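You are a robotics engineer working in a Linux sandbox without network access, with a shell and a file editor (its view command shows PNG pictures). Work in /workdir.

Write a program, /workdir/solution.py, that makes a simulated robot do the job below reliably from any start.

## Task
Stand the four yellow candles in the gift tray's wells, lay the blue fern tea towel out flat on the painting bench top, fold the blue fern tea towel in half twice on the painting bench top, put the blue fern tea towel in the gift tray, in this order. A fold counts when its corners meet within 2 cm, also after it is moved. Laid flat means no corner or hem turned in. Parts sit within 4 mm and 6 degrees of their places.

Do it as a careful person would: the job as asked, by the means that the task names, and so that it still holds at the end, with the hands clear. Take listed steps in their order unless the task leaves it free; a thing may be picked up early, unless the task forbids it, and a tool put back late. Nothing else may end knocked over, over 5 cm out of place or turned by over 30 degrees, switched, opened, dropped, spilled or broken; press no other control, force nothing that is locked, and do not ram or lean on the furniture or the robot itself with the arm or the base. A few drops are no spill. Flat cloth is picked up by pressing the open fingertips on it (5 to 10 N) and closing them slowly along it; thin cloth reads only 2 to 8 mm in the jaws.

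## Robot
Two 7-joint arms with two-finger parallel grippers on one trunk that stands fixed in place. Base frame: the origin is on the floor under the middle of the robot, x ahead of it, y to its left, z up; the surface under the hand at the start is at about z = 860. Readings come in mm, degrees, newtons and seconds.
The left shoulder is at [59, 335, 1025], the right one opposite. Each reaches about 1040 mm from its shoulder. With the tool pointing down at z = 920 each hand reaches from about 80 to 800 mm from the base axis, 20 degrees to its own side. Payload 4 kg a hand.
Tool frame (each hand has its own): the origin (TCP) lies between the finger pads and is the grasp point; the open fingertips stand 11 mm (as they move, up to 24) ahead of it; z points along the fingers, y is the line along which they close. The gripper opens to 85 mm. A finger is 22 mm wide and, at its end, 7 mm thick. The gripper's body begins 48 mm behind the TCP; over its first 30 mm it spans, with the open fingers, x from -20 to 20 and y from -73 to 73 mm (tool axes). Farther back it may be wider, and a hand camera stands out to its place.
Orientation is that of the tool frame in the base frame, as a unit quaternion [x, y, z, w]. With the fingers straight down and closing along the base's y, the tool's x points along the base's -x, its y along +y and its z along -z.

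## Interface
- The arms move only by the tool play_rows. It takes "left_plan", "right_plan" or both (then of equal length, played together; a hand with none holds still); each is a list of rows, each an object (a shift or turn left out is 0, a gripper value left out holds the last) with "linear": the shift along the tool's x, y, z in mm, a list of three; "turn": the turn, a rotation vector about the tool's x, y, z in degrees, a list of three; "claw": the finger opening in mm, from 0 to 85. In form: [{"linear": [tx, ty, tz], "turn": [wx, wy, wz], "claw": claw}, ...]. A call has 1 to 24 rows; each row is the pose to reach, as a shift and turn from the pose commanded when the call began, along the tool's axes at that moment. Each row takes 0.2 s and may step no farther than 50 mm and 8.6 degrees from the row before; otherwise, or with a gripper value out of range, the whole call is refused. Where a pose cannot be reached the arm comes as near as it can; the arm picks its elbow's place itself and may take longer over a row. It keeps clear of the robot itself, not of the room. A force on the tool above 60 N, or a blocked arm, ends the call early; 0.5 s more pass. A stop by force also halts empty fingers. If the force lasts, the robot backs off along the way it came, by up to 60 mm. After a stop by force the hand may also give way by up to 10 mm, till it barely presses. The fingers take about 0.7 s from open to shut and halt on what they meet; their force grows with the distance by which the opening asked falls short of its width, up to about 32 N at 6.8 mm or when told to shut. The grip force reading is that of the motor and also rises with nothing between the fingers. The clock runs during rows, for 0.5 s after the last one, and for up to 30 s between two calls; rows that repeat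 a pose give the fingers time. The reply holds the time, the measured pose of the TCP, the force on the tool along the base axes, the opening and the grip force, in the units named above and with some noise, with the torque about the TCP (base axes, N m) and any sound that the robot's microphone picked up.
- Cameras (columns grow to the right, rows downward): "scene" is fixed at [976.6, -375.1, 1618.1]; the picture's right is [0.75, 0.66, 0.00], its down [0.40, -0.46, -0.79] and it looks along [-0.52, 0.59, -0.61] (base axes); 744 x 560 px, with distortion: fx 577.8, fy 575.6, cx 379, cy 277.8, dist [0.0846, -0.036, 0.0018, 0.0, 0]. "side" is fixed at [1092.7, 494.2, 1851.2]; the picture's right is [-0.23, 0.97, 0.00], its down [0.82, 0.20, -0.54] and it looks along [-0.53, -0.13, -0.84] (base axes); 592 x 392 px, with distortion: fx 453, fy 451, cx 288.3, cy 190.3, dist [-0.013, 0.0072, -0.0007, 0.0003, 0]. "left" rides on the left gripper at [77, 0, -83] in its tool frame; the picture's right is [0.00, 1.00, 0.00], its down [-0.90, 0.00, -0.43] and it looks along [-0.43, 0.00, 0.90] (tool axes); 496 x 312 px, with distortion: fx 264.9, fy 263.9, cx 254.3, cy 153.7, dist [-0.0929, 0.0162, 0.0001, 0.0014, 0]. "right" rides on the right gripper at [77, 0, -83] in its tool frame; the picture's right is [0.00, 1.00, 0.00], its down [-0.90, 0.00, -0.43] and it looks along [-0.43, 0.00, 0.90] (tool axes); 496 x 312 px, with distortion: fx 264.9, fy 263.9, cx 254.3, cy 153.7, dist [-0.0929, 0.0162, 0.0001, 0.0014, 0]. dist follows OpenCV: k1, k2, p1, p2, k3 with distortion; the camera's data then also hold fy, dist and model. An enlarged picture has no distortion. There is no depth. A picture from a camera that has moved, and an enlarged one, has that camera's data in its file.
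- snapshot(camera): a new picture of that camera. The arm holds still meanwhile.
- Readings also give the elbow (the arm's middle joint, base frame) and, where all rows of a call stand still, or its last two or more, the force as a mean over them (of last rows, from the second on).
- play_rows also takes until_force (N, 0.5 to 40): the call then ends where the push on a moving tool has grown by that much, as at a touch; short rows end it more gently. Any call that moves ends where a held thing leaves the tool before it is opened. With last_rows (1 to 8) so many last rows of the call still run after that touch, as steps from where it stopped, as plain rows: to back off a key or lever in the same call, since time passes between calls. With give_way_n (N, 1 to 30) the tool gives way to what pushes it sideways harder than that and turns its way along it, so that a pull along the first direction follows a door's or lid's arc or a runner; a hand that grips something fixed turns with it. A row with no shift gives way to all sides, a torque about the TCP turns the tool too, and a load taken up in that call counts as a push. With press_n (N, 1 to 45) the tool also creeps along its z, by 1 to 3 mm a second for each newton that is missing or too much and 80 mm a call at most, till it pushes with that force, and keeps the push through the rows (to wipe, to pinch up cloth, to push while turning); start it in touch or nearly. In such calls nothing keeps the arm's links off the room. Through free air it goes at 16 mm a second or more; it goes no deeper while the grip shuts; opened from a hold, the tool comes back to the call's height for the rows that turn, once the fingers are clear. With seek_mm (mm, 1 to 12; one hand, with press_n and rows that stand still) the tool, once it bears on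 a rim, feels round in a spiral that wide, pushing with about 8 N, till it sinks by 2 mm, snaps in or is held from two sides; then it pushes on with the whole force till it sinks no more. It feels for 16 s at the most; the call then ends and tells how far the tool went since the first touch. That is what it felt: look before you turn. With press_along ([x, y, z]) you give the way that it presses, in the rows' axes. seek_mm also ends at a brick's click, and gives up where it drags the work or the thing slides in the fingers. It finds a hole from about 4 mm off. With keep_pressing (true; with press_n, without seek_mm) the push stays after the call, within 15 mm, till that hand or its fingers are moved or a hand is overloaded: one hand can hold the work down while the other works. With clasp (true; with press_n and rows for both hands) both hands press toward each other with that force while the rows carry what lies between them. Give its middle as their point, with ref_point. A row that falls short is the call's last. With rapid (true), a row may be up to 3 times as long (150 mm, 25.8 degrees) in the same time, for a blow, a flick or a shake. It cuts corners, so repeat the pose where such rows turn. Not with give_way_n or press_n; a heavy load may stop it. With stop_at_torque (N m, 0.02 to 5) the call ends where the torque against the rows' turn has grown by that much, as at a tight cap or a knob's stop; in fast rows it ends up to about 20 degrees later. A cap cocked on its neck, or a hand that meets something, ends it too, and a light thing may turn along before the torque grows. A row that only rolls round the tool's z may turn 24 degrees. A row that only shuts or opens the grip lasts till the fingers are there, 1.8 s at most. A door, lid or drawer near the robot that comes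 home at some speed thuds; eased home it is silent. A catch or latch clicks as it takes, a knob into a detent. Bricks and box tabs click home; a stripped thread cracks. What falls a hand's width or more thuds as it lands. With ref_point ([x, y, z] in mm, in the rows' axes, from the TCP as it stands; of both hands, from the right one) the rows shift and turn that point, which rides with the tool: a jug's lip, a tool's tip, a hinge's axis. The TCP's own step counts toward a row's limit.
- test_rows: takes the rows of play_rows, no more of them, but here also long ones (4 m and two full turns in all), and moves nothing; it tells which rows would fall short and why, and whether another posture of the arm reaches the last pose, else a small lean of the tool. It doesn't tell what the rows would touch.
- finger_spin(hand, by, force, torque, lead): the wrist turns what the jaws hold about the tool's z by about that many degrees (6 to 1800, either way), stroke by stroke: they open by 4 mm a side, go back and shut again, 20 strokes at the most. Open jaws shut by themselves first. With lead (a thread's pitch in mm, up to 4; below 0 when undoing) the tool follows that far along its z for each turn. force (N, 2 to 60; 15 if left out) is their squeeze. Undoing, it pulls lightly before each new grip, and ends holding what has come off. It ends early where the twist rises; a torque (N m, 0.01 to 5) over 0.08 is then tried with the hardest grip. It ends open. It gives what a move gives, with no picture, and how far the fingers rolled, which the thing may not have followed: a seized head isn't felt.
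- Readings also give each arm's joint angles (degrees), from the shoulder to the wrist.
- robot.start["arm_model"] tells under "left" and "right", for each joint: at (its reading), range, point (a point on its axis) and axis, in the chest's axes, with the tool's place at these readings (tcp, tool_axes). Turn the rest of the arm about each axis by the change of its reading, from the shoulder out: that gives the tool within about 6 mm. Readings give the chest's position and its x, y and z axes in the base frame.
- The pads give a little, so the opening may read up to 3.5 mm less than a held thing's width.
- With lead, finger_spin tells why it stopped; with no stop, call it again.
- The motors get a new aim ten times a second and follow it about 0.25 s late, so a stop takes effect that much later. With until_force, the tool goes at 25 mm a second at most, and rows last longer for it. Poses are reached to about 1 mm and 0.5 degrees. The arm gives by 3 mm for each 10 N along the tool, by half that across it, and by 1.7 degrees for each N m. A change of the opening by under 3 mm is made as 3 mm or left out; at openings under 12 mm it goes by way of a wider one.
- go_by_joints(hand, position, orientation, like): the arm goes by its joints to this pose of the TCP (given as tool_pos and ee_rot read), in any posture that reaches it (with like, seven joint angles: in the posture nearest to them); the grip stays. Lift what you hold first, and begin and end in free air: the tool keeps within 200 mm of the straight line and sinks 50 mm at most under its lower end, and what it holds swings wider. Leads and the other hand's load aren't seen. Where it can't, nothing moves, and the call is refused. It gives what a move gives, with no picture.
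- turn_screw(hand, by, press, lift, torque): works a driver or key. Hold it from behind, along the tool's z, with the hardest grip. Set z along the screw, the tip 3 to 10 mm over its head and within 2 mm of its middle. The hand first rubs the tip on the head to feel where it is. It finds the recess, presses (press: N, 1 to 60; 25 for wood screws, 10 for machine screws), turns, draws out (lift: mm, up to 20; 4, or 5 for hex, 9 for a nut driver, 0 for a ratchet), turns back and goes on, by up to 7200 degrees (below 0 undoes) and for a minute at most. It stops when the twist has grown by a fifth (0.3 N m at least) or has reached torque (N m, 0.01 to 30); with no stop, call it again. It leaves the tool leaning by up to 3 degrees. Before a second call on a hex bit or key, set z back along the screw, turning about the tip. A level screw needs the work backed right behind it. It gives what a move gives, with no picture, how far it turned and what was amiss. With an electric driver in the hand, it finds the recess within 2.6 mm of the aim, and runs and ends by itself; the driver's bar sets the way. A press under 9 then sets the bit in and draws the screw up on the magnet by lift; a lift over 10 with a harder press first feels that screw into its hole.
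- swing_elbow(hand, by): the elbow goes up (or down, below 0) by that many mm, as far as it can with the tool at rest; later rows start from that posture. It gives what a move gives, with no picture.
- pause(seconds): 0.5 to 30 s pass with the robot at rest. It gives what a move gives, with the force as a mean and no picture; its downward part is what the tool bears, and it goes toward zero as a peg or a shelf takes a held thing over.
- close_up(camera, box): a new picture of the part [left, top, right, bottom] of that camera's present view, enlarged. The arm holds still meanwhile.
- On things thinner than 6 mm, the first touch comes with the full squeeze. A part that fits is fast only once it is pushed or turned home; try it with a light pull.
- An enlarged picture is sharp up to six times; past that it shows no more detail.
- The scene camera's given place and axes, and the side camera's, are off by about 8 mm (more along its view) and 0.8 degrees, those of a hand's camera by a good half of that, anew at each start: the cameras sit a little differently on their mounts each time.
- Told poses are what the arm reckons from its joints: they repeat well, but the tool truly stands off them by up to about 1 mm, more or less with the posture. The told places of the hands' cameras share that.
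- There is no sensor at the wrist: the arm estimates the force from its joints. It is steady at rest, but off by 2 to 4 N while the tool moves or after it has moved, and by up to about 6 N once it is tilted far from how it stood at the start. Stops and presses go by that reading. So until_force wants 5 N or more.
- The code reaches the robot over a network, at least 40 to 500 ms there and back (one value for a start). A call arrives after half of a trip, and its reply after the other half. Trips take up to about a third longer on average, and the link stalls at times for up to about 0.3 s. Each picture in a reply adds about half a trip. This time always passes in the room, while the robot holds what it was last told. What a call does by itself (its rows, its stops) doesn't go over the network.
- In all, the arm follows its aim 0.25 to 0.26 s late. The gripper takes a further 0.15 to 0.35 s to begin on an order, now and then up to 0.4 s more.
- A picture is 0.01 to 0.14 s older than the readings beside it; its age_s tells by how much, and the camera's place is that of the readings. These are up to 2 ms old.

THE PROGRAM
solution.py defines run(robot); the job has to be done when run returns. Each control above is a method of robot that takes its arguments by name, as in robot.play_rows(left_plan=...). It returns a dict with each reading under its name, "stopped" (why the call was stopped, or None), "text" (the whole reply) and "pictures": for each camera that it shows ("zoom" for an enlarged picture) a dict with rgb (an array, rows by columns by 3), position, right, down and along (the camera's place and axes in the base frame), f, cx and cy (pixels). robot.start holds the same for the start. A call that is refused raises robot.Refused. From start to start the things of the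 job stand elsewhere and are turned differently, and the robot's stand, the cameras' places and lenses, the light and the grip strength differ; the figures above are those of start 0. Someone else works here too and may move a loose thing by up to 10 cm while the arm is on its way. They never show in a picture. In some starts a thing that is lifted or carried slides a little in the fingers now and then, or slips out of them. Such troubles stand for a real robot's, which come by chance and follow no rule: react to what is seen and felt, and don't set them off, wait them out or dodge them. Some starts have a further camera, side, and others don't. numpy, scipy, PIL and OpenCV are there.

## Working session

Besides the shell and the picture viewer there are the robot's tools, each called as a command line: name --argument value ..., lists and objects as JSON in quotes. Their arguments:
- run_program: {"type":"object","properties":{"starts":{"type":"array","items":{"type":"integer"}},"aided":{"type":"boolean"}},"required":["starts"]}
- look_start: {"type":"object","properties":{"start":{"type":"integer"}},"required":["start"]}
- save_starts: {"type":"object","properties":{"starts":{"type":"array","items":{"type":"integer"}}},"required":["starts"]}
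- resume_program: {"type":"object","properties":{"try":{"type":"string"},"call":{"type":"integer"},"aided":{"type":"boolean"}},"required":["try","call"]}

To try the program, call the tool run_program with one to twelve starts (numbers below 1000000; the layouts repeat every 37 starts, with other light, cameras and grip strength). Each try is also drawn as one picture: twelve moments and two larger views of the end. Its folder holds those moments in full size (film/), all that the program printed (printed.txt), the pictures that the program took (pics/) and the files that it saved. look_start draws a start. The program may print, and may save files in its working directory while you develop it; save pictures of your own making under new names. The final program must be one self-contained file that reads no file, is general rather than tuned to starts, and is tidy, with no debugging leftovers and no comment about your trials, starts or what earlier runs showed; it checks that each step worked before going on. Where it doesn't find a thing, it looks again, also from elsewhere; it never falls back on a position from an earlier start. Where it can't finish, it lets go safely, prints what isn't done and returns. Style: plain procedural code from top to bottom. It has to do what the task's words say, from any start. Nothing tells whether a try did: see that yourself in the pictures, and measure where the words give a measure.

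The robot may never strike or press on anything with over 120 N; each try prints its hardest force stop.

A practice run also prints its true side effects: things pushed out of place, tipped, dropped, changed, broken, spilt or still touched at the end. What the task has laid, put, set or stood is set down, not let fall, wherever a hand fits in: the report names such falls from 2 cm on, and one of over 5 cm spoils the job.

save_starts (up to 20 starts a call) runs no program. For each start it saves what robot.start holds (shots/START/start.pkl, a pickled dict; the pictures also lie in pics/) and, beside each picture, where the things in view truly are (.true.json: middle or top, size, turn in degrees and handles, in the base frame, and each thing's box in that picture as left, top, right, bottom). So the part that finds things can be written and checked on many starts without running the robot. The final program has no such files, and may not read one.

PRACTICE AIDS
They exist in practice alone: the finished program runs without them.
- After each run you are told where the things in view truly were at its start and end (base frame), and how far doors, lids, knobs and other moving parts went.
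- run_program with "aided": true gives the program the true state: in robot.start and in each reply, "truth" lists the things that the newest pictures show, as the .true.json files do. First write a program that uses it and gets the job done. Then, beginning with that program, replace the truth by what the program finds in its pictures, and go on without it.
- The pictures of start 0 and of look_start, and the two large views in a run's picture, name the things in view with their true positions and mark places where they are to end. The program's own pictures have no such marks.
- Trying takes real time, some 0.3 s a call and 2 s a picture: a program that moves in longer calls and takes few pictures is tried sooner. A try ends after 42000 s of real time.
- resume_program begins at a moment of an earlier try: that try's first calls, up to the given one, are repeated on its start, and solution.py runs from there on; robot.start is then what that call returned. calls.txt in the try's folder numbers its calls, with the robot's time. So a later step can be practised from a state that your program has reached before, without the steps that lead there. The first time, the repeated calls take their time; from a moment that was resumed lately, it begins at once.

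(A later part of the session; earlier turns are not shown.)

```bash
cd /workdir; for s in 11 13 17 21 24 31 32 34; do echo == $s; grep -E "pinched|corners|FOLD|STOP|W 3[45]5|short" runs/009_start$s/log.txt | sed -E 's/^\[[0-9./]+\] //; s/\| ([lr]) \[[-0-9., ]+\] F\[[-0-9.]+, ([-0-9.]+), [-0-9.]+\]/\1 Fy\2/g; s/stopped in row [0-9]+//; s/; the comma.*//; s/, /,/g' | cut -c1-110 | tr '\n' ';'; echo; done
```

```text
== 11
pinched r Fy0.3 gap 1.7 gf 39.3;corners [[530,-196,862],[727,-38,861],[655,145,861],[476,35,861]] open 0.58 top 898.0;pinched l Fy-1.7 gap 4.8 gf 7.8 r Fy-1.0 gap 0.0 gf 32.1;W 345 l Fy-0.3 gap 4.8 gf 8.3 r Fy-2.0 gap 0.0 gf 32.2;W 355 l Fy-0.8 gap 4.8 gf 8.0 r Fy-1.8 gap 0.0 gf 31.9;corners [[480,9,863],[456,211,861],[639,165,861],[399,192,865]] open 0.28 top 919.0;corners [[480,9,863],[456,211,861],[634,176,861],[398,192,866]] open 0.29 top 915.0;STOP  (left hand): the arm was blocked (arm near the other arm);pinched l Fy-2.0 gap 0.0 gf 32.1 r Fy-2.0 gap 0.0 gf 32.6;STOP  (right hand): the arm was blocked (hand on the other arm);STOP  (right hand): the arm was blocked (hand on the other arm);W 345 l Fy-1.7 gap 0.0 gf 32.2 r Fy-1.5 gap 0.0 gf 31.8;W 355 l Fy-0.9 gap 0.0 gf 32.0 r Fy-1.0 gap 0.0 gf 32.2;corners [[480,9,863],[456,211,861],[635,175,861],[398,192,866]] open 0.29 top 913.0;corners [[480,9,863],[456,211,861],[623,201,861],[398,191,867]] open 0.3 top 913.0;FOLD1 var 0;STOP  (left hand): the arm was blocked (arm near the other arm);pinched l Fy-1.1 gap 0.0 gf 30.0 r Fy-0.6 gap 0.0 gf 28.8;corners [[480,9,863],[456,211,861],[623,201,861],[398,191,867]] open 0.3 top 913.0;corners [[480,9,863],[456,211,861],[623,201,861],[398,191,867]] open 0.3 top 913.0;corners [[480,9,863],[456,211,861],[623,201,861],[398,191,867]] open 0.3 top 913.0;FOLD2 var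 0;pinched r Fy-2.5 gap 1.7 gf 39.5;corners [[525,36,998],[540,147,861],[637,206,861],[412,176,875]] open 0.21 top 1024.0;corners [[576,82,919],[529,153,861],[639,199,861],[413,176,876]] open 0.22 top 919.0;corners [[598,66,861],[531,152,861],[634,208,861],[410,175,875]] open 0.26 top 906.0;
== 13
pinched r Fy1.8 gap 0.9 gf 37.5;corners [[548,-367,864],[733,-253,862],[671,63,861],[575,-135,861]] open 0.78 top 887.0;pinched l Fy1.6 gap 2.1 gf 37.7 r Fy0.2 gap 1.5 gf 37.2;STOP  (right hand): the arm was blocked;W 345 l Fy-9.2 gap 1.5 gf 37.9 r Fy11.8 gap 1.5 gf 38.4;STOP  (right hand): the arm was blocked;W 355 l Fy-8.8 gap 1.5 gf 37.6 r Fy12.0 gap 1.5 gf 38.1;laid the left hand fell short l Fy-25.1 gap 1.5 gf 38.4 r Fy29.9 gap 2.1 gf 37.4;corners [[475,-323,863],[611,-272,861],[653,20,873],[488,48,861]] open 0.76 top 891.0;corners [[523,-294,862],[632,-235,861],[682,67,862],[517,81,861]] open 0.73 top 891.0;pinched l Fy1.3 gap 2.4 gf 38.0 r Fy0.6 gap 0.0 gf 30.9;STOP  (right hand): the held thing left the tool;W 345 l Fy2.9 gap 2.4 gf 37.5 r Fy1.0 gap 0.0 gf 30.5;W 355 l Fy1.6 gap 2.4 gf 37.4 r Fy1.4 gap 0.0 gf 30.1;corners [[548,-62,863],[608,37,861],[624,73,881],[569,36,878]] open 0.26 top 924.0;corners [[554,-61,863],[599,45,861],[601,83,881],[559,35,878]] open 0.26 top 926.0;FOLD1 var 1;pinched l Fy7.3 gap 0.0 gf 28.7 r Fy-6.2 gap 0.0 gf 26.9;STOP  (left hand): the arm was blocked (hand on the other arm);corners [[554,-61,863],[599,45,861],[601,83,881],[559,35,878]] open 0.26 top 926.0;corners [[554,-61,863],[599,45,861],[601,83,881],[559,35,878]] open 0.26 top 926.0;corners [[554,-61,863],[599,45,861],[601,83,881],[559,35,878]] open 0.26 top 926.0;FOLD2 var 1;pinched r Fy0.5 gap 0.0 gf 29.2;corners [[554,-61,863],[599,45,861],[601,83,881],[559,35,878]] open 0.26 top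 926.0;corners [[554,-61,863],[599,45,861],[601,83,881],[559,35,878]] open 0.27 top 926.0;corners [[559,-61,863],[600,46,861],[603,88,881],[565,39,877]] open 0.26 top 923.0;
== 17
pinched r Fy0.4 gap 0.0 gf 22.6;corners [[382,-388,863],[506,-340,861],[602,-304,865],[484,-208,861]] open 0.29 top 919.0;pinched l Fy29.8 gap 0.0 gf 24.5 r Fy-29.2 gap 0.0 gf 21.3;up the left hand fell short l Fy37.5 gap 0.0 gf 24.9 r Fy-36.5 gap 0.0 gf 21.9;W 345 l Fy-0.6 gap 0.0 gf 24.3 r Fy-0.7 gap 0.0 gf 21.6;W 355 l Fy-0.1 gap 0.0 gf 23.9 r Fy-0.3 gap 0.0 gf 21.1;corners [[382,-388,863],[506,-340,861],[602,-304,865],[484,-208,861]] open 0.29 top 919.0;corners [[382,-388,863],[506,-340,861],[602,-304,865],[484,-208,861]] open 0.29 top 919.0;pinched l Fy34.3 gap 0.0 gf 22.9 r Fy-32.3 gap 0.0 gf 24.5;STOP  (left hand): the arm was blocked (hand on the other arm);W 345 l Fy-0.2 gap 0.0 gf 22.8 r Fy-0.1 gap 0.0 gf 24.2;W 355 l Fy0.7 gap 0.0 gf 22.7 r Fy0.7 gap 0.0 gf 24.1;corners [[382,-388,863],[506,-340,861],[602,-304,865],[484,-208,861]] open 0.29 top 919.0;corners [[382,-388,863],[506,-340,861],[602,-304,865],[484,-208,861]] open 0.29 top 919.0;FOLD1 var 2;STOP  (right hand): the arm was blocked (hand on the other arm);pinched l Fy2.9 gap 0.0 gf 22.1 r Fy-0.4 gap 0.0 gf 23.8;STOP  (right hand): the arm was blocked (hand on the other arm);corners [[382,-388,863],[506,-340,861],[602,-304,865],[484,-208,861]] open 0.29 top 919.0;corners [[382,-388,863],[506,-340,861],[602,-304,865],[484,-208,861]] open 0.29 top 919.0;corners [[382,-388,863],[506,-340,861],[602,-304,865],[484,-208,861]] open 0.29 top 919.0;FOLD2 var 0;pinched r Fy-2.2 gap 2.4 gf 29.7;corners [[519,-416,902],[556,-340,962],[602,-304,863],[484,-208,861]] open 0.27 top 1017.0;corners [[470,-382,861],[599,-328,876],[604,-301,864],[484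,-208,861]] open 0.26 top 911.0;corners [[461,-381,861],[611,-338,869],[601,-304,863],[484,-208,861]] open 0.28 top 910.0;
== 21
pinched r Fy1.9 gap 0.0 gf 32.7;corners [[365,-337,862],[508,-308,861],[597,-276,861],[413,-172,862]] open 0.3 top 913.0;pinched l Fy22.0 gap 0.0 gf 32.7 r Fy-23.5 gap 0.0 gf 32.1;up the left hand fell short l Fy20.0 gap 0.0 gf 32.9 r Fy-19.2 gap 0.0 gf 31.5;W 345 l Fy-2.5 gap 0.0 gf 33.0 r Fy0.7 gap 0.0 gf 31.7;W 355 l Fy-3.0 gap 0.0 gf 32.5 r Fy1.2 gap 0.0 gf 31.6;corners [[365,-338,862],[508,-308,861],[591,-294,862],[477,-135,875]] open 0.33 top 920.0;corners [[365,-338,862],[508,-308,861],[591,-294,862],[477,-135,875]] open 0.33 top 920.0;pinched l Fy30.5 gap 0.0 gf 32.9 r Fy-31.7 gap 0.0 gf 32.9;STOP  (left hand): the arm was blocked (hand on the other arm);W 345 l Fy-2.5 gap 0.0 gf 32.4 r Fy1.4 gap 0.0 gf 32.5;W 355 l Fy-1.8 gap 0.0 gf 32.8 r Fy2.1 gap 0.0 gf 33.2;corners [[363,-313,862],[506,-311,861],[569,-297,867],[564,-160,886]] open 0.36 top 910.0;corners [[363,-313,862],[506,-311,861],[557,-309,861],[592,-109,862]] open 0.36 top 910.0;FOLD1 var 3;STOP  (right hand): the arm was blocked (hand on the other arm);pinched l Fy1.9 gap 0.0 gf 33.3 r Fy1.8 gap 0.0 gf 32.6;STOP  (left hand): the arm was blocked (hand on the other arm);corners [[363,-313,862],[506,-311,861],[557,-309,861],[592,-109,862]] open 0.36 top 910.0;corners [[363,-313,862],[506,-311,861],[557,-309,861],[592,-109,862]] open 0.36 top 910.0;corners [[363,-313,862],[506,-311,861],[557,-309,861],[592,-109,862]] open 0.36 top 910.0;FOLD2 var 1;pinched r Fy2.2 gap 2.3 gf 8.9;corners [[479,-361,862],[521,-323,972],[558,-308,861],[592,-108,861]] open 0.29 top 1019.0;corners [[484,-357,862],[582,-260,862],[554,-304,861],[589,-106,861]] open 0.29 top 919.0;corners [[484,-357,862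],[588,-261,867],[553,-304,861],[589,-105,861]] open 0.3 top 923.0;
== 24
pinched r Fy2.4 gap 1.9 gf 23.8;corners [[605,-256,863],[793,-88,861],[674,116,861],[494,-53,868]] open 0.65 top 892.0;pinched l Fy0.2 gap 4.4 gf 23.5 r Fy2.5 gap 6.3 gf 5.5;STOP  (right hand): the held thing left the tool;W 345 l Fy0.3 gap 3.7 gf 23.7 r Fy2.8 gap 0.0 gf 19.7;W 355 l Fy-0.1 gap 3.7 gf 23.9 r Fy3.9 gap 0.0 gf 18.9;corners [[488,24,861],[464,100,862],[652,87,876],[511,88,864]] open 0.29 top 901.0;corners [[488,24,861],[463,99,862],[662,93,891],[509,88,864]] open 0.29 top 901.0;pinched l Fy21.0 gap 6.7 gf 3.2 r Fy-17.2 gap 2.2 gf 2.4;STOP  (left hand): the held thing left the tool;W 345 l Fy-0.5 gap 0.0 gf 15.1 r Fy2.7 gap 1.9 gf 2.2;W 355 l Fy-0.6 gap 0.0 gf 15.1 r Fy2.5 gap 1.9 gf 2.5;corners [[564,-236,879],[569,-325,893],[491,-321,866],[424,-256,863]] open 0.31 top 899.0;corners [[556,-237,874],[545,-329,887],[489,-322,866],[421,-254,861]] open 0.32 top 898.0;FOLD1 var 0;pinched l Fy2.3 gap 0.0 gf 19.8 r Fy3.2 gap 4.1 gf 23.1;corners [[550,-240,872],[571,-311,952],[480,-325,863],[416,-246,861]] open 0.32 top 964.0;corners [[550,-240,872],[571,-311,952],[480,-325,863],[416,-246,861]] open 0.32 top 965.0;corners [[550,-240,874],[546,-337,876],[480,-325,862],[416,-246,861]] open 0.33 top 897.0;FOLD2 var 0;pinched r Fy0.8 gap 0.0 gf 18.4;corners [[550,-228,871],[538,-323,876],[484,-311,863],[412,-241,861]] open 0.34 top 891.0;corners [[550,-228,871],[538,-323,876],[484,-311,863],[412,-241,861]] open 0.34 top 891.0;STOP  (left hand): the force on the tool passed its limit at 78 N (the reading;corners [[550,-228,871],[538,-323,876],[484,-311,863],[412,-241,861]] open 0.34 top 891.0;
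== 31
pinched r Fy-2.0 gap 3.9 gf 20.9;corners [[422,-12,862],[601,88,866],[567,273,866],[387,124,861]] open 0.38 top 917.0;pinched l Fy1.8 gap 2.0 gf 20.8 r Fy-2.3 gap 9.2 gf 20.3;W 345 l Fy-18.0 gap 2.0 gf 20.8 r Fy15.5 gap 2.0 gf 20.9;W 355 l Fy-23.8 gap 2.5 gf 21.3 r Fy22.4 gap 2.5 gf 21.1;corners [[361,-161,862],[589,-128,861],[584,229,880],[344,217,861]] open 0.89 top 890.0;corners [[391,-145,862],[635,-84,866],[588,261,861],[341,230,861]] open 0.95 top 877.0;FOLD1 var 1;pinched l Fy-0.9 gap 2.0 gf 20.8 r Fy-1.4 gap 1.7 gf 20.5;corners [[387,-148,861],[405,-129,863],[367,219,863],[338,228,861]] open 0.45 top 876.0;corners [[387,-148,861],[405,-129,863],[367,219,863],[338,228,861]] open 0.45 top 876.0;corners [[388,-149,861],[414,-137,864],[364,216,864],[339,222,861]] open 0.45 top 875.0;FOLD2 var 1;pinched r Fy0.6 gap 3.6 gf 21.1;corners [[405,-5,980],[398,15,1012],[372,202,864],[346,209,861]] open 0.25 top 1021.0;corners [[379,160,885],[374,225,875],[366,207,865],[349,208,861]] open 0.22 top 894.0;corners [[350,224,875],[372,227,863],[365,208,864],[349,208,861]] open 0.24 top 884.0;
== 32
pinched r Fy1.2 gap 0.0 gf 22.8;corners [[464,-372,863],[581,-340,861],[631,-323,863],[536,-200,862]] open 0.24 top 914.0;STOP  (right hand): the arm was blocked (hand on the other arm);pinched l Fy0.5 gap 0.0 gf 22.6 r Fy-1.9 gap 0.0 gf 20.9;up the left hand fell short l Fy5.1 gap 0.0 gf 22.9 r Fy-7.8 gap 0.0 gf 21.4;W 345 l Fy-2.2 gap 0.0 gf 22.9 r Fy0.3 gap 0.0 gf 20.8;W 355 l Fy1.0 gap 0.0 gf 22.5 r Fy0.2 gap 0.0 gf 21.2;corners [[463,-371,864],[581,-342,861],[631,-336,861],[548,-206,862]] open 0.25 top 913.0;corners [[463,-371,864],[581,-342,861],[631,-336,861],[548,-206,862]] open 0.25 top 913.0;STOP  (left hand): the arm was blocked (hand on the other arm);pinched l Fy-1.7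 gap 0.0 gf 20.1 r Fy-1.8 gap 0.0 gf 21.8;W 345 l Fy-0.2 gap 0.0 gf 20.5 r Fy0.0 gap 0.0 gf 22.5;W 355 l Fy0.3 gap 0.0 gf 20.6 r Fy-0.2 gap 0.0 gf 22.3;corners [[463,-371,864],[581,-342,861],[638,-335,861],[548,-205,861]] open 0.25 top 911.0;corners [[463,-371,864],[581,-342,861],[638,-335,861],[548,-205,861]] open 0.25 top 911.0;FOLD1 var 2;STOP  (right hand): the arm was blocked (hand on the other arm);pinched l Fy-0.8 gap 0.0 gf 22.3 r Fy-3.3 gap 0.0 gf 22.4;STOP  (right hand): the arm was blocked (hand on the other arm);corners [[463,-371,864],[581,-342,861],[638,-335,861],[548,-205,861]] open 0.25 top 911.0;corners [[463,-371,864],[581,-342,861],[638,-335,861],[548,-205,861]] open 0.25 top 911.0;corners [[463,-371,864],[581,-342,861],[638,-335,861],[548,-205,861]] open 0.25 top 911.0;FOLD2 var 0;pinched r Fy0.7 gap 0.0 gf 20.2;corners [[458,-381,877],[592,-346,861],[641,-334,861],[548,-205,861]] open 0.27 top 910.0;corners [[458,-381,877],[592,-346,861],[641,-334,861],[548,-205,861]] open 0.27 top 910.0;corners [[457,-382,873],[588,-343,861],[626,-319,861],[537,-198,861]] open 0.27 top 911.0;
== 34
pinched r Fy-1.5 gap 2.4 gf 8.2;corners [[525,-271,862],[699,-195,867],[610,150,863],[554,-34,861]] open 0.68 top 896.0;pinched l Fy0.9 gap 5.7 gf 2.8 r Fy-0.9 gap 1.1 gf 22.4;up the left hand fell short l Fy-4.6 gap 2.4 gf 23.2 r Fy5.9 gap 1.1 gf 22.8;W 345 l Fy-11.0 gap 3.2 gf 22.1 r Fy11.4 gap 1.1 gf 22.8;STOP  (right hand): the held thing left the tool;W 355 l Fy0.7 gap 2.4 gf 22.6 r Fy0.0 gap 0.0 gf 19.1;laid the left hand fell short l Fy1.4 gap 2.4 gf 23.2 r Fy-0.6 gap 0.0 gf 18.9;corners [[572,70,861],[560,107,861],[632,94,898],[437,130,876]] open 0.2 top 901.0;corners [[571,69,861],[559,106,861],[665,110,875],[436,130,876]] open 0.21 top 900.0;pinched l Fy1.0 gap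 0.0 gf 16.3 r Fy-1.0 gap 0.0 gf 18.6;up the left hand fell short l Fy0.5 gap 0.0 gf 16.7 r Fy-1.7 gap 0.0 gf 18.5;W 345 l Fy0.4 gap 0.0 gf 16.1 r Fy1.4 gap 0.0 gf 19.2;W 355 l Fy0.3 gap 0.0 gf 16.6 r Fy1.6 gap 0.0 gf 18.4;laid the left hand fell short l Fy-0.1 gap 0.0 gf 16.3 r Fy-0.4 gap 0.0 gf 18.3;corners [[571,69,861],[559,106,861],[665,110,875],[436,130,876]] open 0.21 top 900.0;corners [[571,69,861],[559,106,861],[665,110,875],[436,130,876]] open 0.21 top 900.0;FOLD1 var 3;pinched l Fy1.2 gap 0.0 gf 17.0 r Fy-0.7 gap 0.0 gf 18.8;corners [[571,69,861],[559,106,861],[665,110,875],[436,130,876]] open 0.21 top 900.0;corners [[571,69,861],[559,106,861],[665,110,875],[436,130,876]] open 0.21 top 900.0;corners [[571,69,861],[559,106,861],[665,110,875],[436,130,876]] open 0.21 top 900.0;FOLD2 var 1;pinched r Fy-1.3 gap 0.0 gf 18.8;corners [[571,69,861],[559,106,861],[665,110,875],[436,130,876]] open 0.21 top 900.0;corners [[571,69,861],[559,106,861],[665,110,875],[436,130,876]] open 0.21 top 900.0;corners [[571,69,861],[559,106,861],[665,110,875],[436,130,876]] open 0.21 top 900.0;
```

```bash
cd /workdir; ls; ls dev src runs | head -100
```

```text
dev
pics
runs
shots
solution.py
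src
start0
view
dev:
dbg.py
e1.py
e2.py
e3.py
e4.py
e5.py
e6.py
geo.py
k1.py
lib0.py
mont.py
summ.py
summ.txt
summ2.py
v1.py

runs:
003_start4
004_start4
005_start11
005_start15
005_start21
005_start30
006_start4
007_start4
008_start1
008_start10
008_start13
008_start14
008_start2
008_start20
008_start22
008_start26
008_start30
008_start36
008_start5
008_start8
009_start11
009_start13
009_start17
009_start21
009_start24
009_start31
009_start32
009_start34

src:
a_motion.py
```

```bash
cd /workdir; cat src/a_motion.py; cat dev/dbg.py; cat dev/e6.py
```

```text
import cv2
import numpy as np
from scipy import ndimage
from scipy.spatial.transform import Rotation

HANDS = ("left", "right")
SHOULDER = {"left": np.array([60.0, 330.0, 1025.0]), "right": np.array([60.0, -330.0, 1025.0])}
UPPER_ARM, FOREARM, WRIST_TO_TIP = 420.8, 314.4, 333.5
TIP = 24.0          # the shut fingertips stand this far ahead of the TCP
REACH = 716.0       # shoulder to wrist, with a margin
UP = np.array([0.0, 0.0, 1.0])

state = {}


class GiveUp(Exception):
    """The job cannot be carried on."""


# ---------------------------------------------------------------- poses and motion
# A pose is (tip, yaw, tilt): the point between the shut fingertips, the heading of the
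# hand's camera side, and the lean of the fingers from straight down as an (x, y) vector.

def unit(v):
    v = np.asarray(v, float)
    return v / max(np.linalg.norm(v), 1e-9)


def heading(v):
    return float(np.degrees(np.arctan2(v[1], v[0])))


def along(angle):
    return np.array([np.cos(np.radians(angle)), np.sin(np.radians(angle))])


def wrap(angle):
    return (angle + 180.0) % 360.0 - 180.0


def at(xy, z):
    return np.array([xy[0], xy[1], z], float)


def azimuth(hand, point):
    return heading(np.asarray(point[:2]) - SHOULDER[hand][:2])


def swing(tilt):
    return Rotation.from_rotvec(np.radians([tilt[1], -tilt[0], 0.0])).as_matrix()


def tool_axes(yaw, tilt):
    c, s = along(yaw)
    return swing(tilt) @ np.array([[c, s, 0.0], [s, -c, 0.0], [0.0, 0.0, -1.0]])


def reachable(hand, tip, tilt):
    """Whether the arm, elbow up, holds the fingertips there with that lean."""
    lean = np.radians(np.linalg.norm(tilt))
    fingers = at(unit(tilt) * np.sin(lean), -np.cos(lean))
    wrist = tip - WRIST_TO_TIP * fingers - SHOULDER[hand]
    span = np.linalg.norm(wrist)
    if not 275.0 < span < REACH:
        return False
    bend = np.arccos((FOREARM ** 2 + span ** 2 - UPPER_ARM ** 2) / (2 * FOREARM * span))
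    rise = np.arcsin(wrist[2] / span) - bend
    forearm = at(unit(wrist[:2]) * np.cos(rise), np.sin(rise))
    return forearm @ fingers > np.cos(np.radians(111.0))


def within_reach(hand, tip, tilt):
    """The lean, increased away from the shoulder as far as the reach needs it."""
    away = along(azimuth(hand, tip))
    for extra in np.arange(0.0, 90.0, 0.5):
        if reachable(hand, tip, tilt + extra * away):
            return tilt + extra * away
    return tilt


def keep(reply):
    if "left_tool_pos" in reply:
        state["reading"] = reply
    return reply


def reading(hand, name):
    return np.array(state["reading"][hand + "_" + name], float)


def tool_frame(hand):
    return reading(hand, "tool_pos"), Rotation.from_quat(reading(hand, "ee_rot")).as_matrix()


def pose_of(hand):
    tcp, axes = tool_frame(hand)
    tip = tcp + TIP * axes[:, 2]
    tilt = unit(axes[:2, 2]) * np.degrees(np.arccos(np.clip(-axes[2, 2], -1.0, 1.0)))
    yaw = heading((swing(tilt).T @ axes)[:2, 0])
    return tip, near_yaw(hand, tip, yaw), tilt


def near_yaw(hand, tip, yaw):
    """The same heading, counted so that the wrist never rolls through its limit."""
    return azimuth(hand, tip) + wrap(yaw - azimuth(hand, tip))


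def row_to(hand, tip, axes, claw):
    tcp, now = tool_frame(hand)
    row = {"linear": (now.T @ (tip - TIP * axes[:, 2] - tcp)).round(2).tolist(),
           "turn": np.degrees(Rotation.from_matrix(now.T @ axes).as_rotvec()).round(2).tolist()}
    if claw is not None:
        row["claw"] = float(np.clip(claw, 0.0, 85.0))
    return row


def to(tip=None, yaw=None, tilt=None, claw=None):
    """A waypoint; what is left out stays as it is."""
    return tip, yaw, tilt, claw


def move(robot, paths, speed=240.0, **options):
    """Move one or both hands through waypoints, in step. Returns why it stopped early, if so."""
    paths = {hand: path if isinstance(path, list) else [path] for hand, path in paths.items()}
    now = {hand: pose_of(hand) for hand in paths}
    steps = {hand: [] for hand in paths}
    for index in range(max(len(path) for path in paths.values())):
        goals, claws = {}, {}
        for hand, path in paths.items():
            tip, yaw, tilt, claws[hand] = path[index] if index < len(path) else to()
            tip = now[hand][0] if tip is None else np.asarray(tip, float)
            yaw = now[hand][1] if yaw is None else near_yaw(hand, tip, yaw)
            tilt = now[hand][2] if tilt is None else np.zeros(2) + tilt
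            goals[hand] = tip, yaw, within_reach(hand, tip, tilt)
        count = max(1, *(int(np.ceil(np.linalg.norm(goals[h][0] - now[h][0]) / (0.2 * speed))) for h in paths))
        while True:
            legs = {hand: leg(hand, now[hand], goals[hand], count) for hand in paths}
            if all(small_steps(frames) for frames in legs.values()) or count > 80:
                break
            count += 1
        for hand in paths:
            steps[hand] += [(tip, axes, claws[hand]) for tip, axes in legs[hand][1:]]
        now = goals
    total = len(steps[next(iter(paths))])
    size = int(np.ceil(total / np.ceil(total / 24)))
    for first in range(0, total, size):
        plans = {hand + "_plan": [row_to(hand, *step) for step in steps[hand][first:first + size]] for hand in paths}
        stopped = keep(robot.play_rows(**plans, **options))["stopped"]
        if stopped:
            return stopped
        for hand in paths:
            if np.linalg.norm(pose_of(hand)[0] - steps[hand][:first + size][-1][0]) > 16.0:
                return "the %s hand fell short" % hand
    return None


def leg(hand, start, goal, count):
    frames = [(start[0], tool_axes(start[1], start[2]))]
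    for k in range(1, count + 1):
        tip, yaw, tilt = (a + (b - a) * k / count for a, b in zip(start, goal))
        frames.append((tip, tool_axes(yaw, within_reach(hand, tip, tilt))))
    return frames


def small_steps(frames):
    for (tip_a, a), (tip_b, b) in zip(frames, frames[1:]):
        turn = np.degrees(np.arccos(np.clip((np.trace(a.T @ b) - 1) / 2, -1.0, 1.0)))
        if turn > 7.7 or np.linalg.norm(tip_b - TIP * b[:, 2] - tip_a + TIP * a[:, 2]) > 46.0:
            return False
    return True


def roll(robot, yaws):
    """Roll the hands about their own axes to these headings; quicker than a general turn."""
    turns = {hand: pose_of(hand)[1] - near_yaw(hand, pose_of(hand)[0], yaw) for hand, yaw in yaws.items()}
    roll_by(robot, turns)


def roll_by(robot, turns):
    count = int(np.ceil(max(abs(turn) for turn in turns.values()) / 23.0))
    if count:
        keep(robot.play_rows(**{hand + "_plan": [{"turn": [0.0, 0.0, turn * k / count]} for k in range(1, count + 1)]
                                for hand, turn in turns.items()}))


def unwind_wrists(robot):
    """Bring both wrist rolls to the middle of their range."""
    roll_by(robot, {hand: -reading(hand, "joint angles")[6] * (1.0 if hand == "left" else -1.0) for hand in HANDS})

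import time
STARTS={(356, 410, 1201): 0, (373, -49, 1204): 1, (342, 158, 1208): 2, (390, 449, 1128): 3, (408, 476, 1140): 4, (344, 150, 1204): 5, (417, 194, 1164): 6, (414, 199, 1158): 7, (416, 196, 1108): 8, (385, 252, 1168): 9, (361, 105, 1165): 10, (271, 609, 1189): 11, (386, 250, 1155): 12, (432, 157, 1141): 13, (356, 292, 1175): 14, (325, 435, 1208): 15, (370, 70, 1182): 16, (391, 242, 1142): 17, (401, 226, 1145): 18, (357, 118, 1157): 19, (376, 264, 1151): 20, (352, 296, 1201): 21, (433, 154, 1114): 22, (387, 247, 1187): 23, (296, 589, 1198): 24, (367, 82, 1176): 25, (342, 422, 1199): 26, (335, 546, 1154): 27, (354, 128, 1196): 28, (332, 177, 1213): 29, (454, 432, 1127): 30, (411, 486, 1161): 31, (444, 313, 1112): 32, (366, 279, 1212): 33, (420, 187, 1160): 34, (334, 174, 1194): 35, (309, 214, 1210): 36}
T0=time.time()
def which(robot):
    p=np.array(robot.start['left_tool_pos'])
    return STARTS[min(STARTS,key=lambda k:np.linalg.norm(p-k))]
def log(*a):
    with open('log.txt','a') as f: print('[%.1f/%.0f]'%(state['reading']['t'],time.time()-T0),*a,file=f)
def brief(tag,hs=HANDS):
    log(tag,*["| %s %s F%s gap %.1f gf %.1f"%(h[0],pose_of(h)[0].round(1).tolist(),reading(h,'force').tolist(),reading(h,'finger_gap'),reading(h,'grasp_force')) for h in hs])
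_keep=keep
def keep(r):
    if r.get('truth'):
        for t in r['truth']:
            if 'votive' not in t['name']: state.setdefault('truth',{})[t['name']+('_top' if 'top' in t else '')]=t
        state['truth_all']=r['truth']
    r=_keep(r)
    if r.get('stopped'): log('STOP',r['stopped'][:90])
    return r
def snap(robot,c): return keep(robot.snapshot(camera=c))['pictures'][c]
def tw(): return state['truth']['blue fern tea towel']
def tcorners(robot,cam='scene'):
    if cam: snap(robot,cam)
    t=tw(); log('corners',np.array(t['own_corners'],int).tolist(),'open',t['lies_open'],'top',t['top_z']); return np.array(t['own_corners'])
def zoom(robot,P,cam='side',half=50):
    p=robot.start['pictures'][cam]
    d=np.array(P,float)-p['position']; z=d@p['along']; u=p['f']*(d@p['right'])/z+p['cx']; v=p['f']*(d@p['down'])/z+p['cy']
    H,W=p['rgb'].shape[:2]; hv=half*H/W
    u=np.clip(u,half,W-half);v=np.clip(v,hv,H-hv)
    return keep(robot.close_up(camera=cam,box=[int(u-half),int(v-hv),int(u+half),int(v+hv)]))['pictures']['zoom']
ZT=860.
def lean_for(hand,xy,yaw,z=15):
    sg=1 if abs(wrap(yaw-azimuth(hand,xy)))<90 else -1
    for lean in range(0,46,2):
        if reachable(hand,at(xy,ZT+z),sg*lean*along(yaw)): return sg*lean
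    return 45*sg
def good_yaw(hand,xy,line):
    return line if abs(wrap(line-azimuth(hand,xy)))<=90 else line+180
def place(xy,yaw,lean,z):
    s=np.sign(lean)*min(abs(lean)/8,1)
    return to(at(xy+along(yaw)*8*s*np.cos(np.radians(lean)),ZT+z+11*np.sin(np.radians(abs(lean)))),yaw,lean*along(yaw))
def claw(w,c): return w[:3]+(c,)
def pinch(robot,tg,gap,press=7):
    log('pinch',{h:(t[0].round().tolist(),round(t[1]),t[2]) for h,t in tg.items()},gap)
    w=move(robot,{h:[claw(place(*t,80),gap),place(*t,15),place(*t,3)] for h,t in tg.items()})
    keep(robot.play_rows(**{h+'_plan':[{},{},{},{'claw':0}] for h in tg},press_n=press))
    brief('pinched',list(tg))
def unpinch(robot,hs,gap,press=6):
    if press: keep(robot.play_rows(**{h+'_plan':[{},{},{},{'claw':gap}] for h in hs},press_n=press))
    else: keep(robot.play_rows(**{h+'_plan':[{'claw':gap},{}] for h in hs}))
    brief('opened',list(hs))
def run(robot):
    keep(robot.start); s=which(robot)
    b=np.array(state['truth']['painting bench top_top']['top'][:2])
    k=[11,13,17,21,24,31,32,34].index(s); var=k%4
    unwind_wrists(robot)
    Q=np.array(tw()['own_corners']); c=np.array(tw()['centre'])
    yc=np.clip(0,b[1]-600,b[1]-320); xe=b[0]-430
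    park=lambda h: to([330,SHOULDER[h][1]*1.3,1100],0,0)
    def look(x=170):
        hs={h:[to(pose_of(h)[0]+[0,0,70])] for h in HANDS if pose_of(h)[0][2]<950}
        hs.setdefault('right',[to()]).append(to([xe+x,yc,1150],0,25*along(azimuth('right',[xe+x,yc])),85))
        hs.setdefault('left',[to()]).append(park('left'))
        move(robot,hs); return tcorners(robot,'right')[:,:2]
    move(robot,{'left':park('left')})
    d=unit(c[:2]-Q[2,:2]); g=Q[2,:2]+d*24; yaw=good_yaw('right',g,heading(d))
    pinch(robot,{'right':(g,yaw,lean_for('right',g,yaw))},36)
    e=np.array([xe+230,yc+170])
    move(robot,{'right':[to(at(g,ZT+70)),place(e,45,lean_for('right',e,45),60),place(e,45,lean_for('right',e,45),3)]})
    unpinch(robot,['right'],55)
    for rep in range(2):
        Q=look(); c=np.array(tw()['centre'])
        if rep and tw()['lies_open']>0.93: break
        tg={}
        for h,i in (('left',2),('right',1)):
            d=unit(c[:2]-Q[i]); g=Q[i]+d*22; yaw=good_yaw(h,g,heading(d)); 
            if abs(lean_for(h,g,yaw))>16: yaw=0
            tg[h]=(g,yaw,lean_for(h,g,yaw))
        pinch(robot,tg,(26,34)[k//4])
        Y={h:(0 if tg[h][1]==0 else sg*40) for h,sg in (('left',1),('right',-1))}
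        def both(x,w,z): return {h:to([x,yc+sg*w/2,z],Y[h],0) for h,sg in (('left',1),('right',-1))}
        def seq(*ps): return {h:[p[h] for p in ps] for h in HANDS}
        w=move(robot,seq({h:to(at(tg[h][0],ZT+70)) for h in HANDS},both(xe+100,320,ZT+260))); brief('up %s'%w)
        for W in (335,345,355):
            w=move(robot,seq(both(xe+100,W,ZT+260),both(xe+100,W,ZT+260))); brief('W %s'%W)
        W=345
        fin=lambda z:{h:place(np.array([xe+265,yc+sg*W/2]),Y[h],lean_for(h,[xe+265,yc+sg*W/2],Y[h]),z) for h,sg in (('left',1),('right',-1))}
        w=move(robot,seq(both(xe-40,W,ZT+280),both(xe-40,W,ZT+110),both(xe+30,W,ZT+60),fin(35),fin(3)),speed=200); brief('laid %s'%w)
        tcorners(robot)
        unpinch(robot,HANDS,60)
    Q=look() if rep and tw()['lies_open']<=0.93 else Q
    log('FOLD1 var',var)
    ex=unit((Q[1]+Q[2]-Q[0]-Q[3])); ey=np.array([-ex[1],ex[0]]); a0=heading(ex)
    tg={};fin={}
    for h,i,j,sg in (('left',2,3,1),('right',1,0,-1)):
        if var in(0,1): dx,dy,yaw,gap=12,22,a0,30
        elif var==2: dx,dy,yaw,gap=16,16,a0+45*sg,30
        else: dx,dy,yaw,gap=6,16,a0-90*sg,36
        g=Q[i]-ex*dx-sg*ey*dy; tg[h]=(g,yaw,lean_for(h,g,yaw))
        e=Q[j]+ex*dx-sg*ey*dy+(ex*18 if var==3 else 0)
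        fin[h]=(e,yaw+90*sg if var==2 else yaw,55 if var==0 else 0)
    pinch(robot,tg,gap)
    for h in HANDS: snap(robot,h)
    P={h:[] for h in HANDS}
    for h in HANDS:
        g,y0,l0=tg[h]; e,y1,l1=fin[h]
        for t,z in ((0.08,45),(0.3,90),(0.55,100),(0.8,70),(1,25),(1,4)):
            P[h].append(place(g+(e-g)*t,y0+(y1-y0)*t,l0+(l1-l0)*t,z))
    move(robot,P,speed=150); brief('folded'); tcorners(robot,None); zoom(robot,[xe+60,yc+150,880],'side',55); tcorners(robot,None)
    unpinch(robot,HANDS,45,(0,5)[k//4] if var else 0)
    Q=look(100)
    log('FOLD2 var',k%2)
    A=(Q[0]+Q[1])/2; B=(Q[2]+Q[3])/2; ey=unit(B-A); ex=np.array([ey[1],-ey[0]]); a0=heading(ey)
    if k%2==0: g=A+ex*55+ey*12; e=B+ex*55-ey*12; yaw=a0; gap=36; l0,l1=30,-20
    else: g=A+ex*55+ey*8; e=B+ex*55-ey*26; yaw=a0-90; gap=40; l0=l1=0
    pinch(robot,{'right':(g,yaw,l0)},gap); snap(robot,'right')
    P=[place(g+(e-g)*t,yaw,l0+(l1-l0)*t,z) for t,z in ((0.06,50),(0.25,120),(0.5,150),(0.75,110),(1,30),(1,8))]
    move(robot,{'right':P[:3]},speed=180); zoom(robot,[xe+60,yc,940],'side',70); tcorners(robot,None)
    move(robot,{'right':P[3:]},speed=150); zoom(robot,[xe+60,yc+150,880],'side',55); tcorners(robot,None)
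    unpinch(robot,['right'],50,(0,5)[k//4])
    Q=look(100)
```

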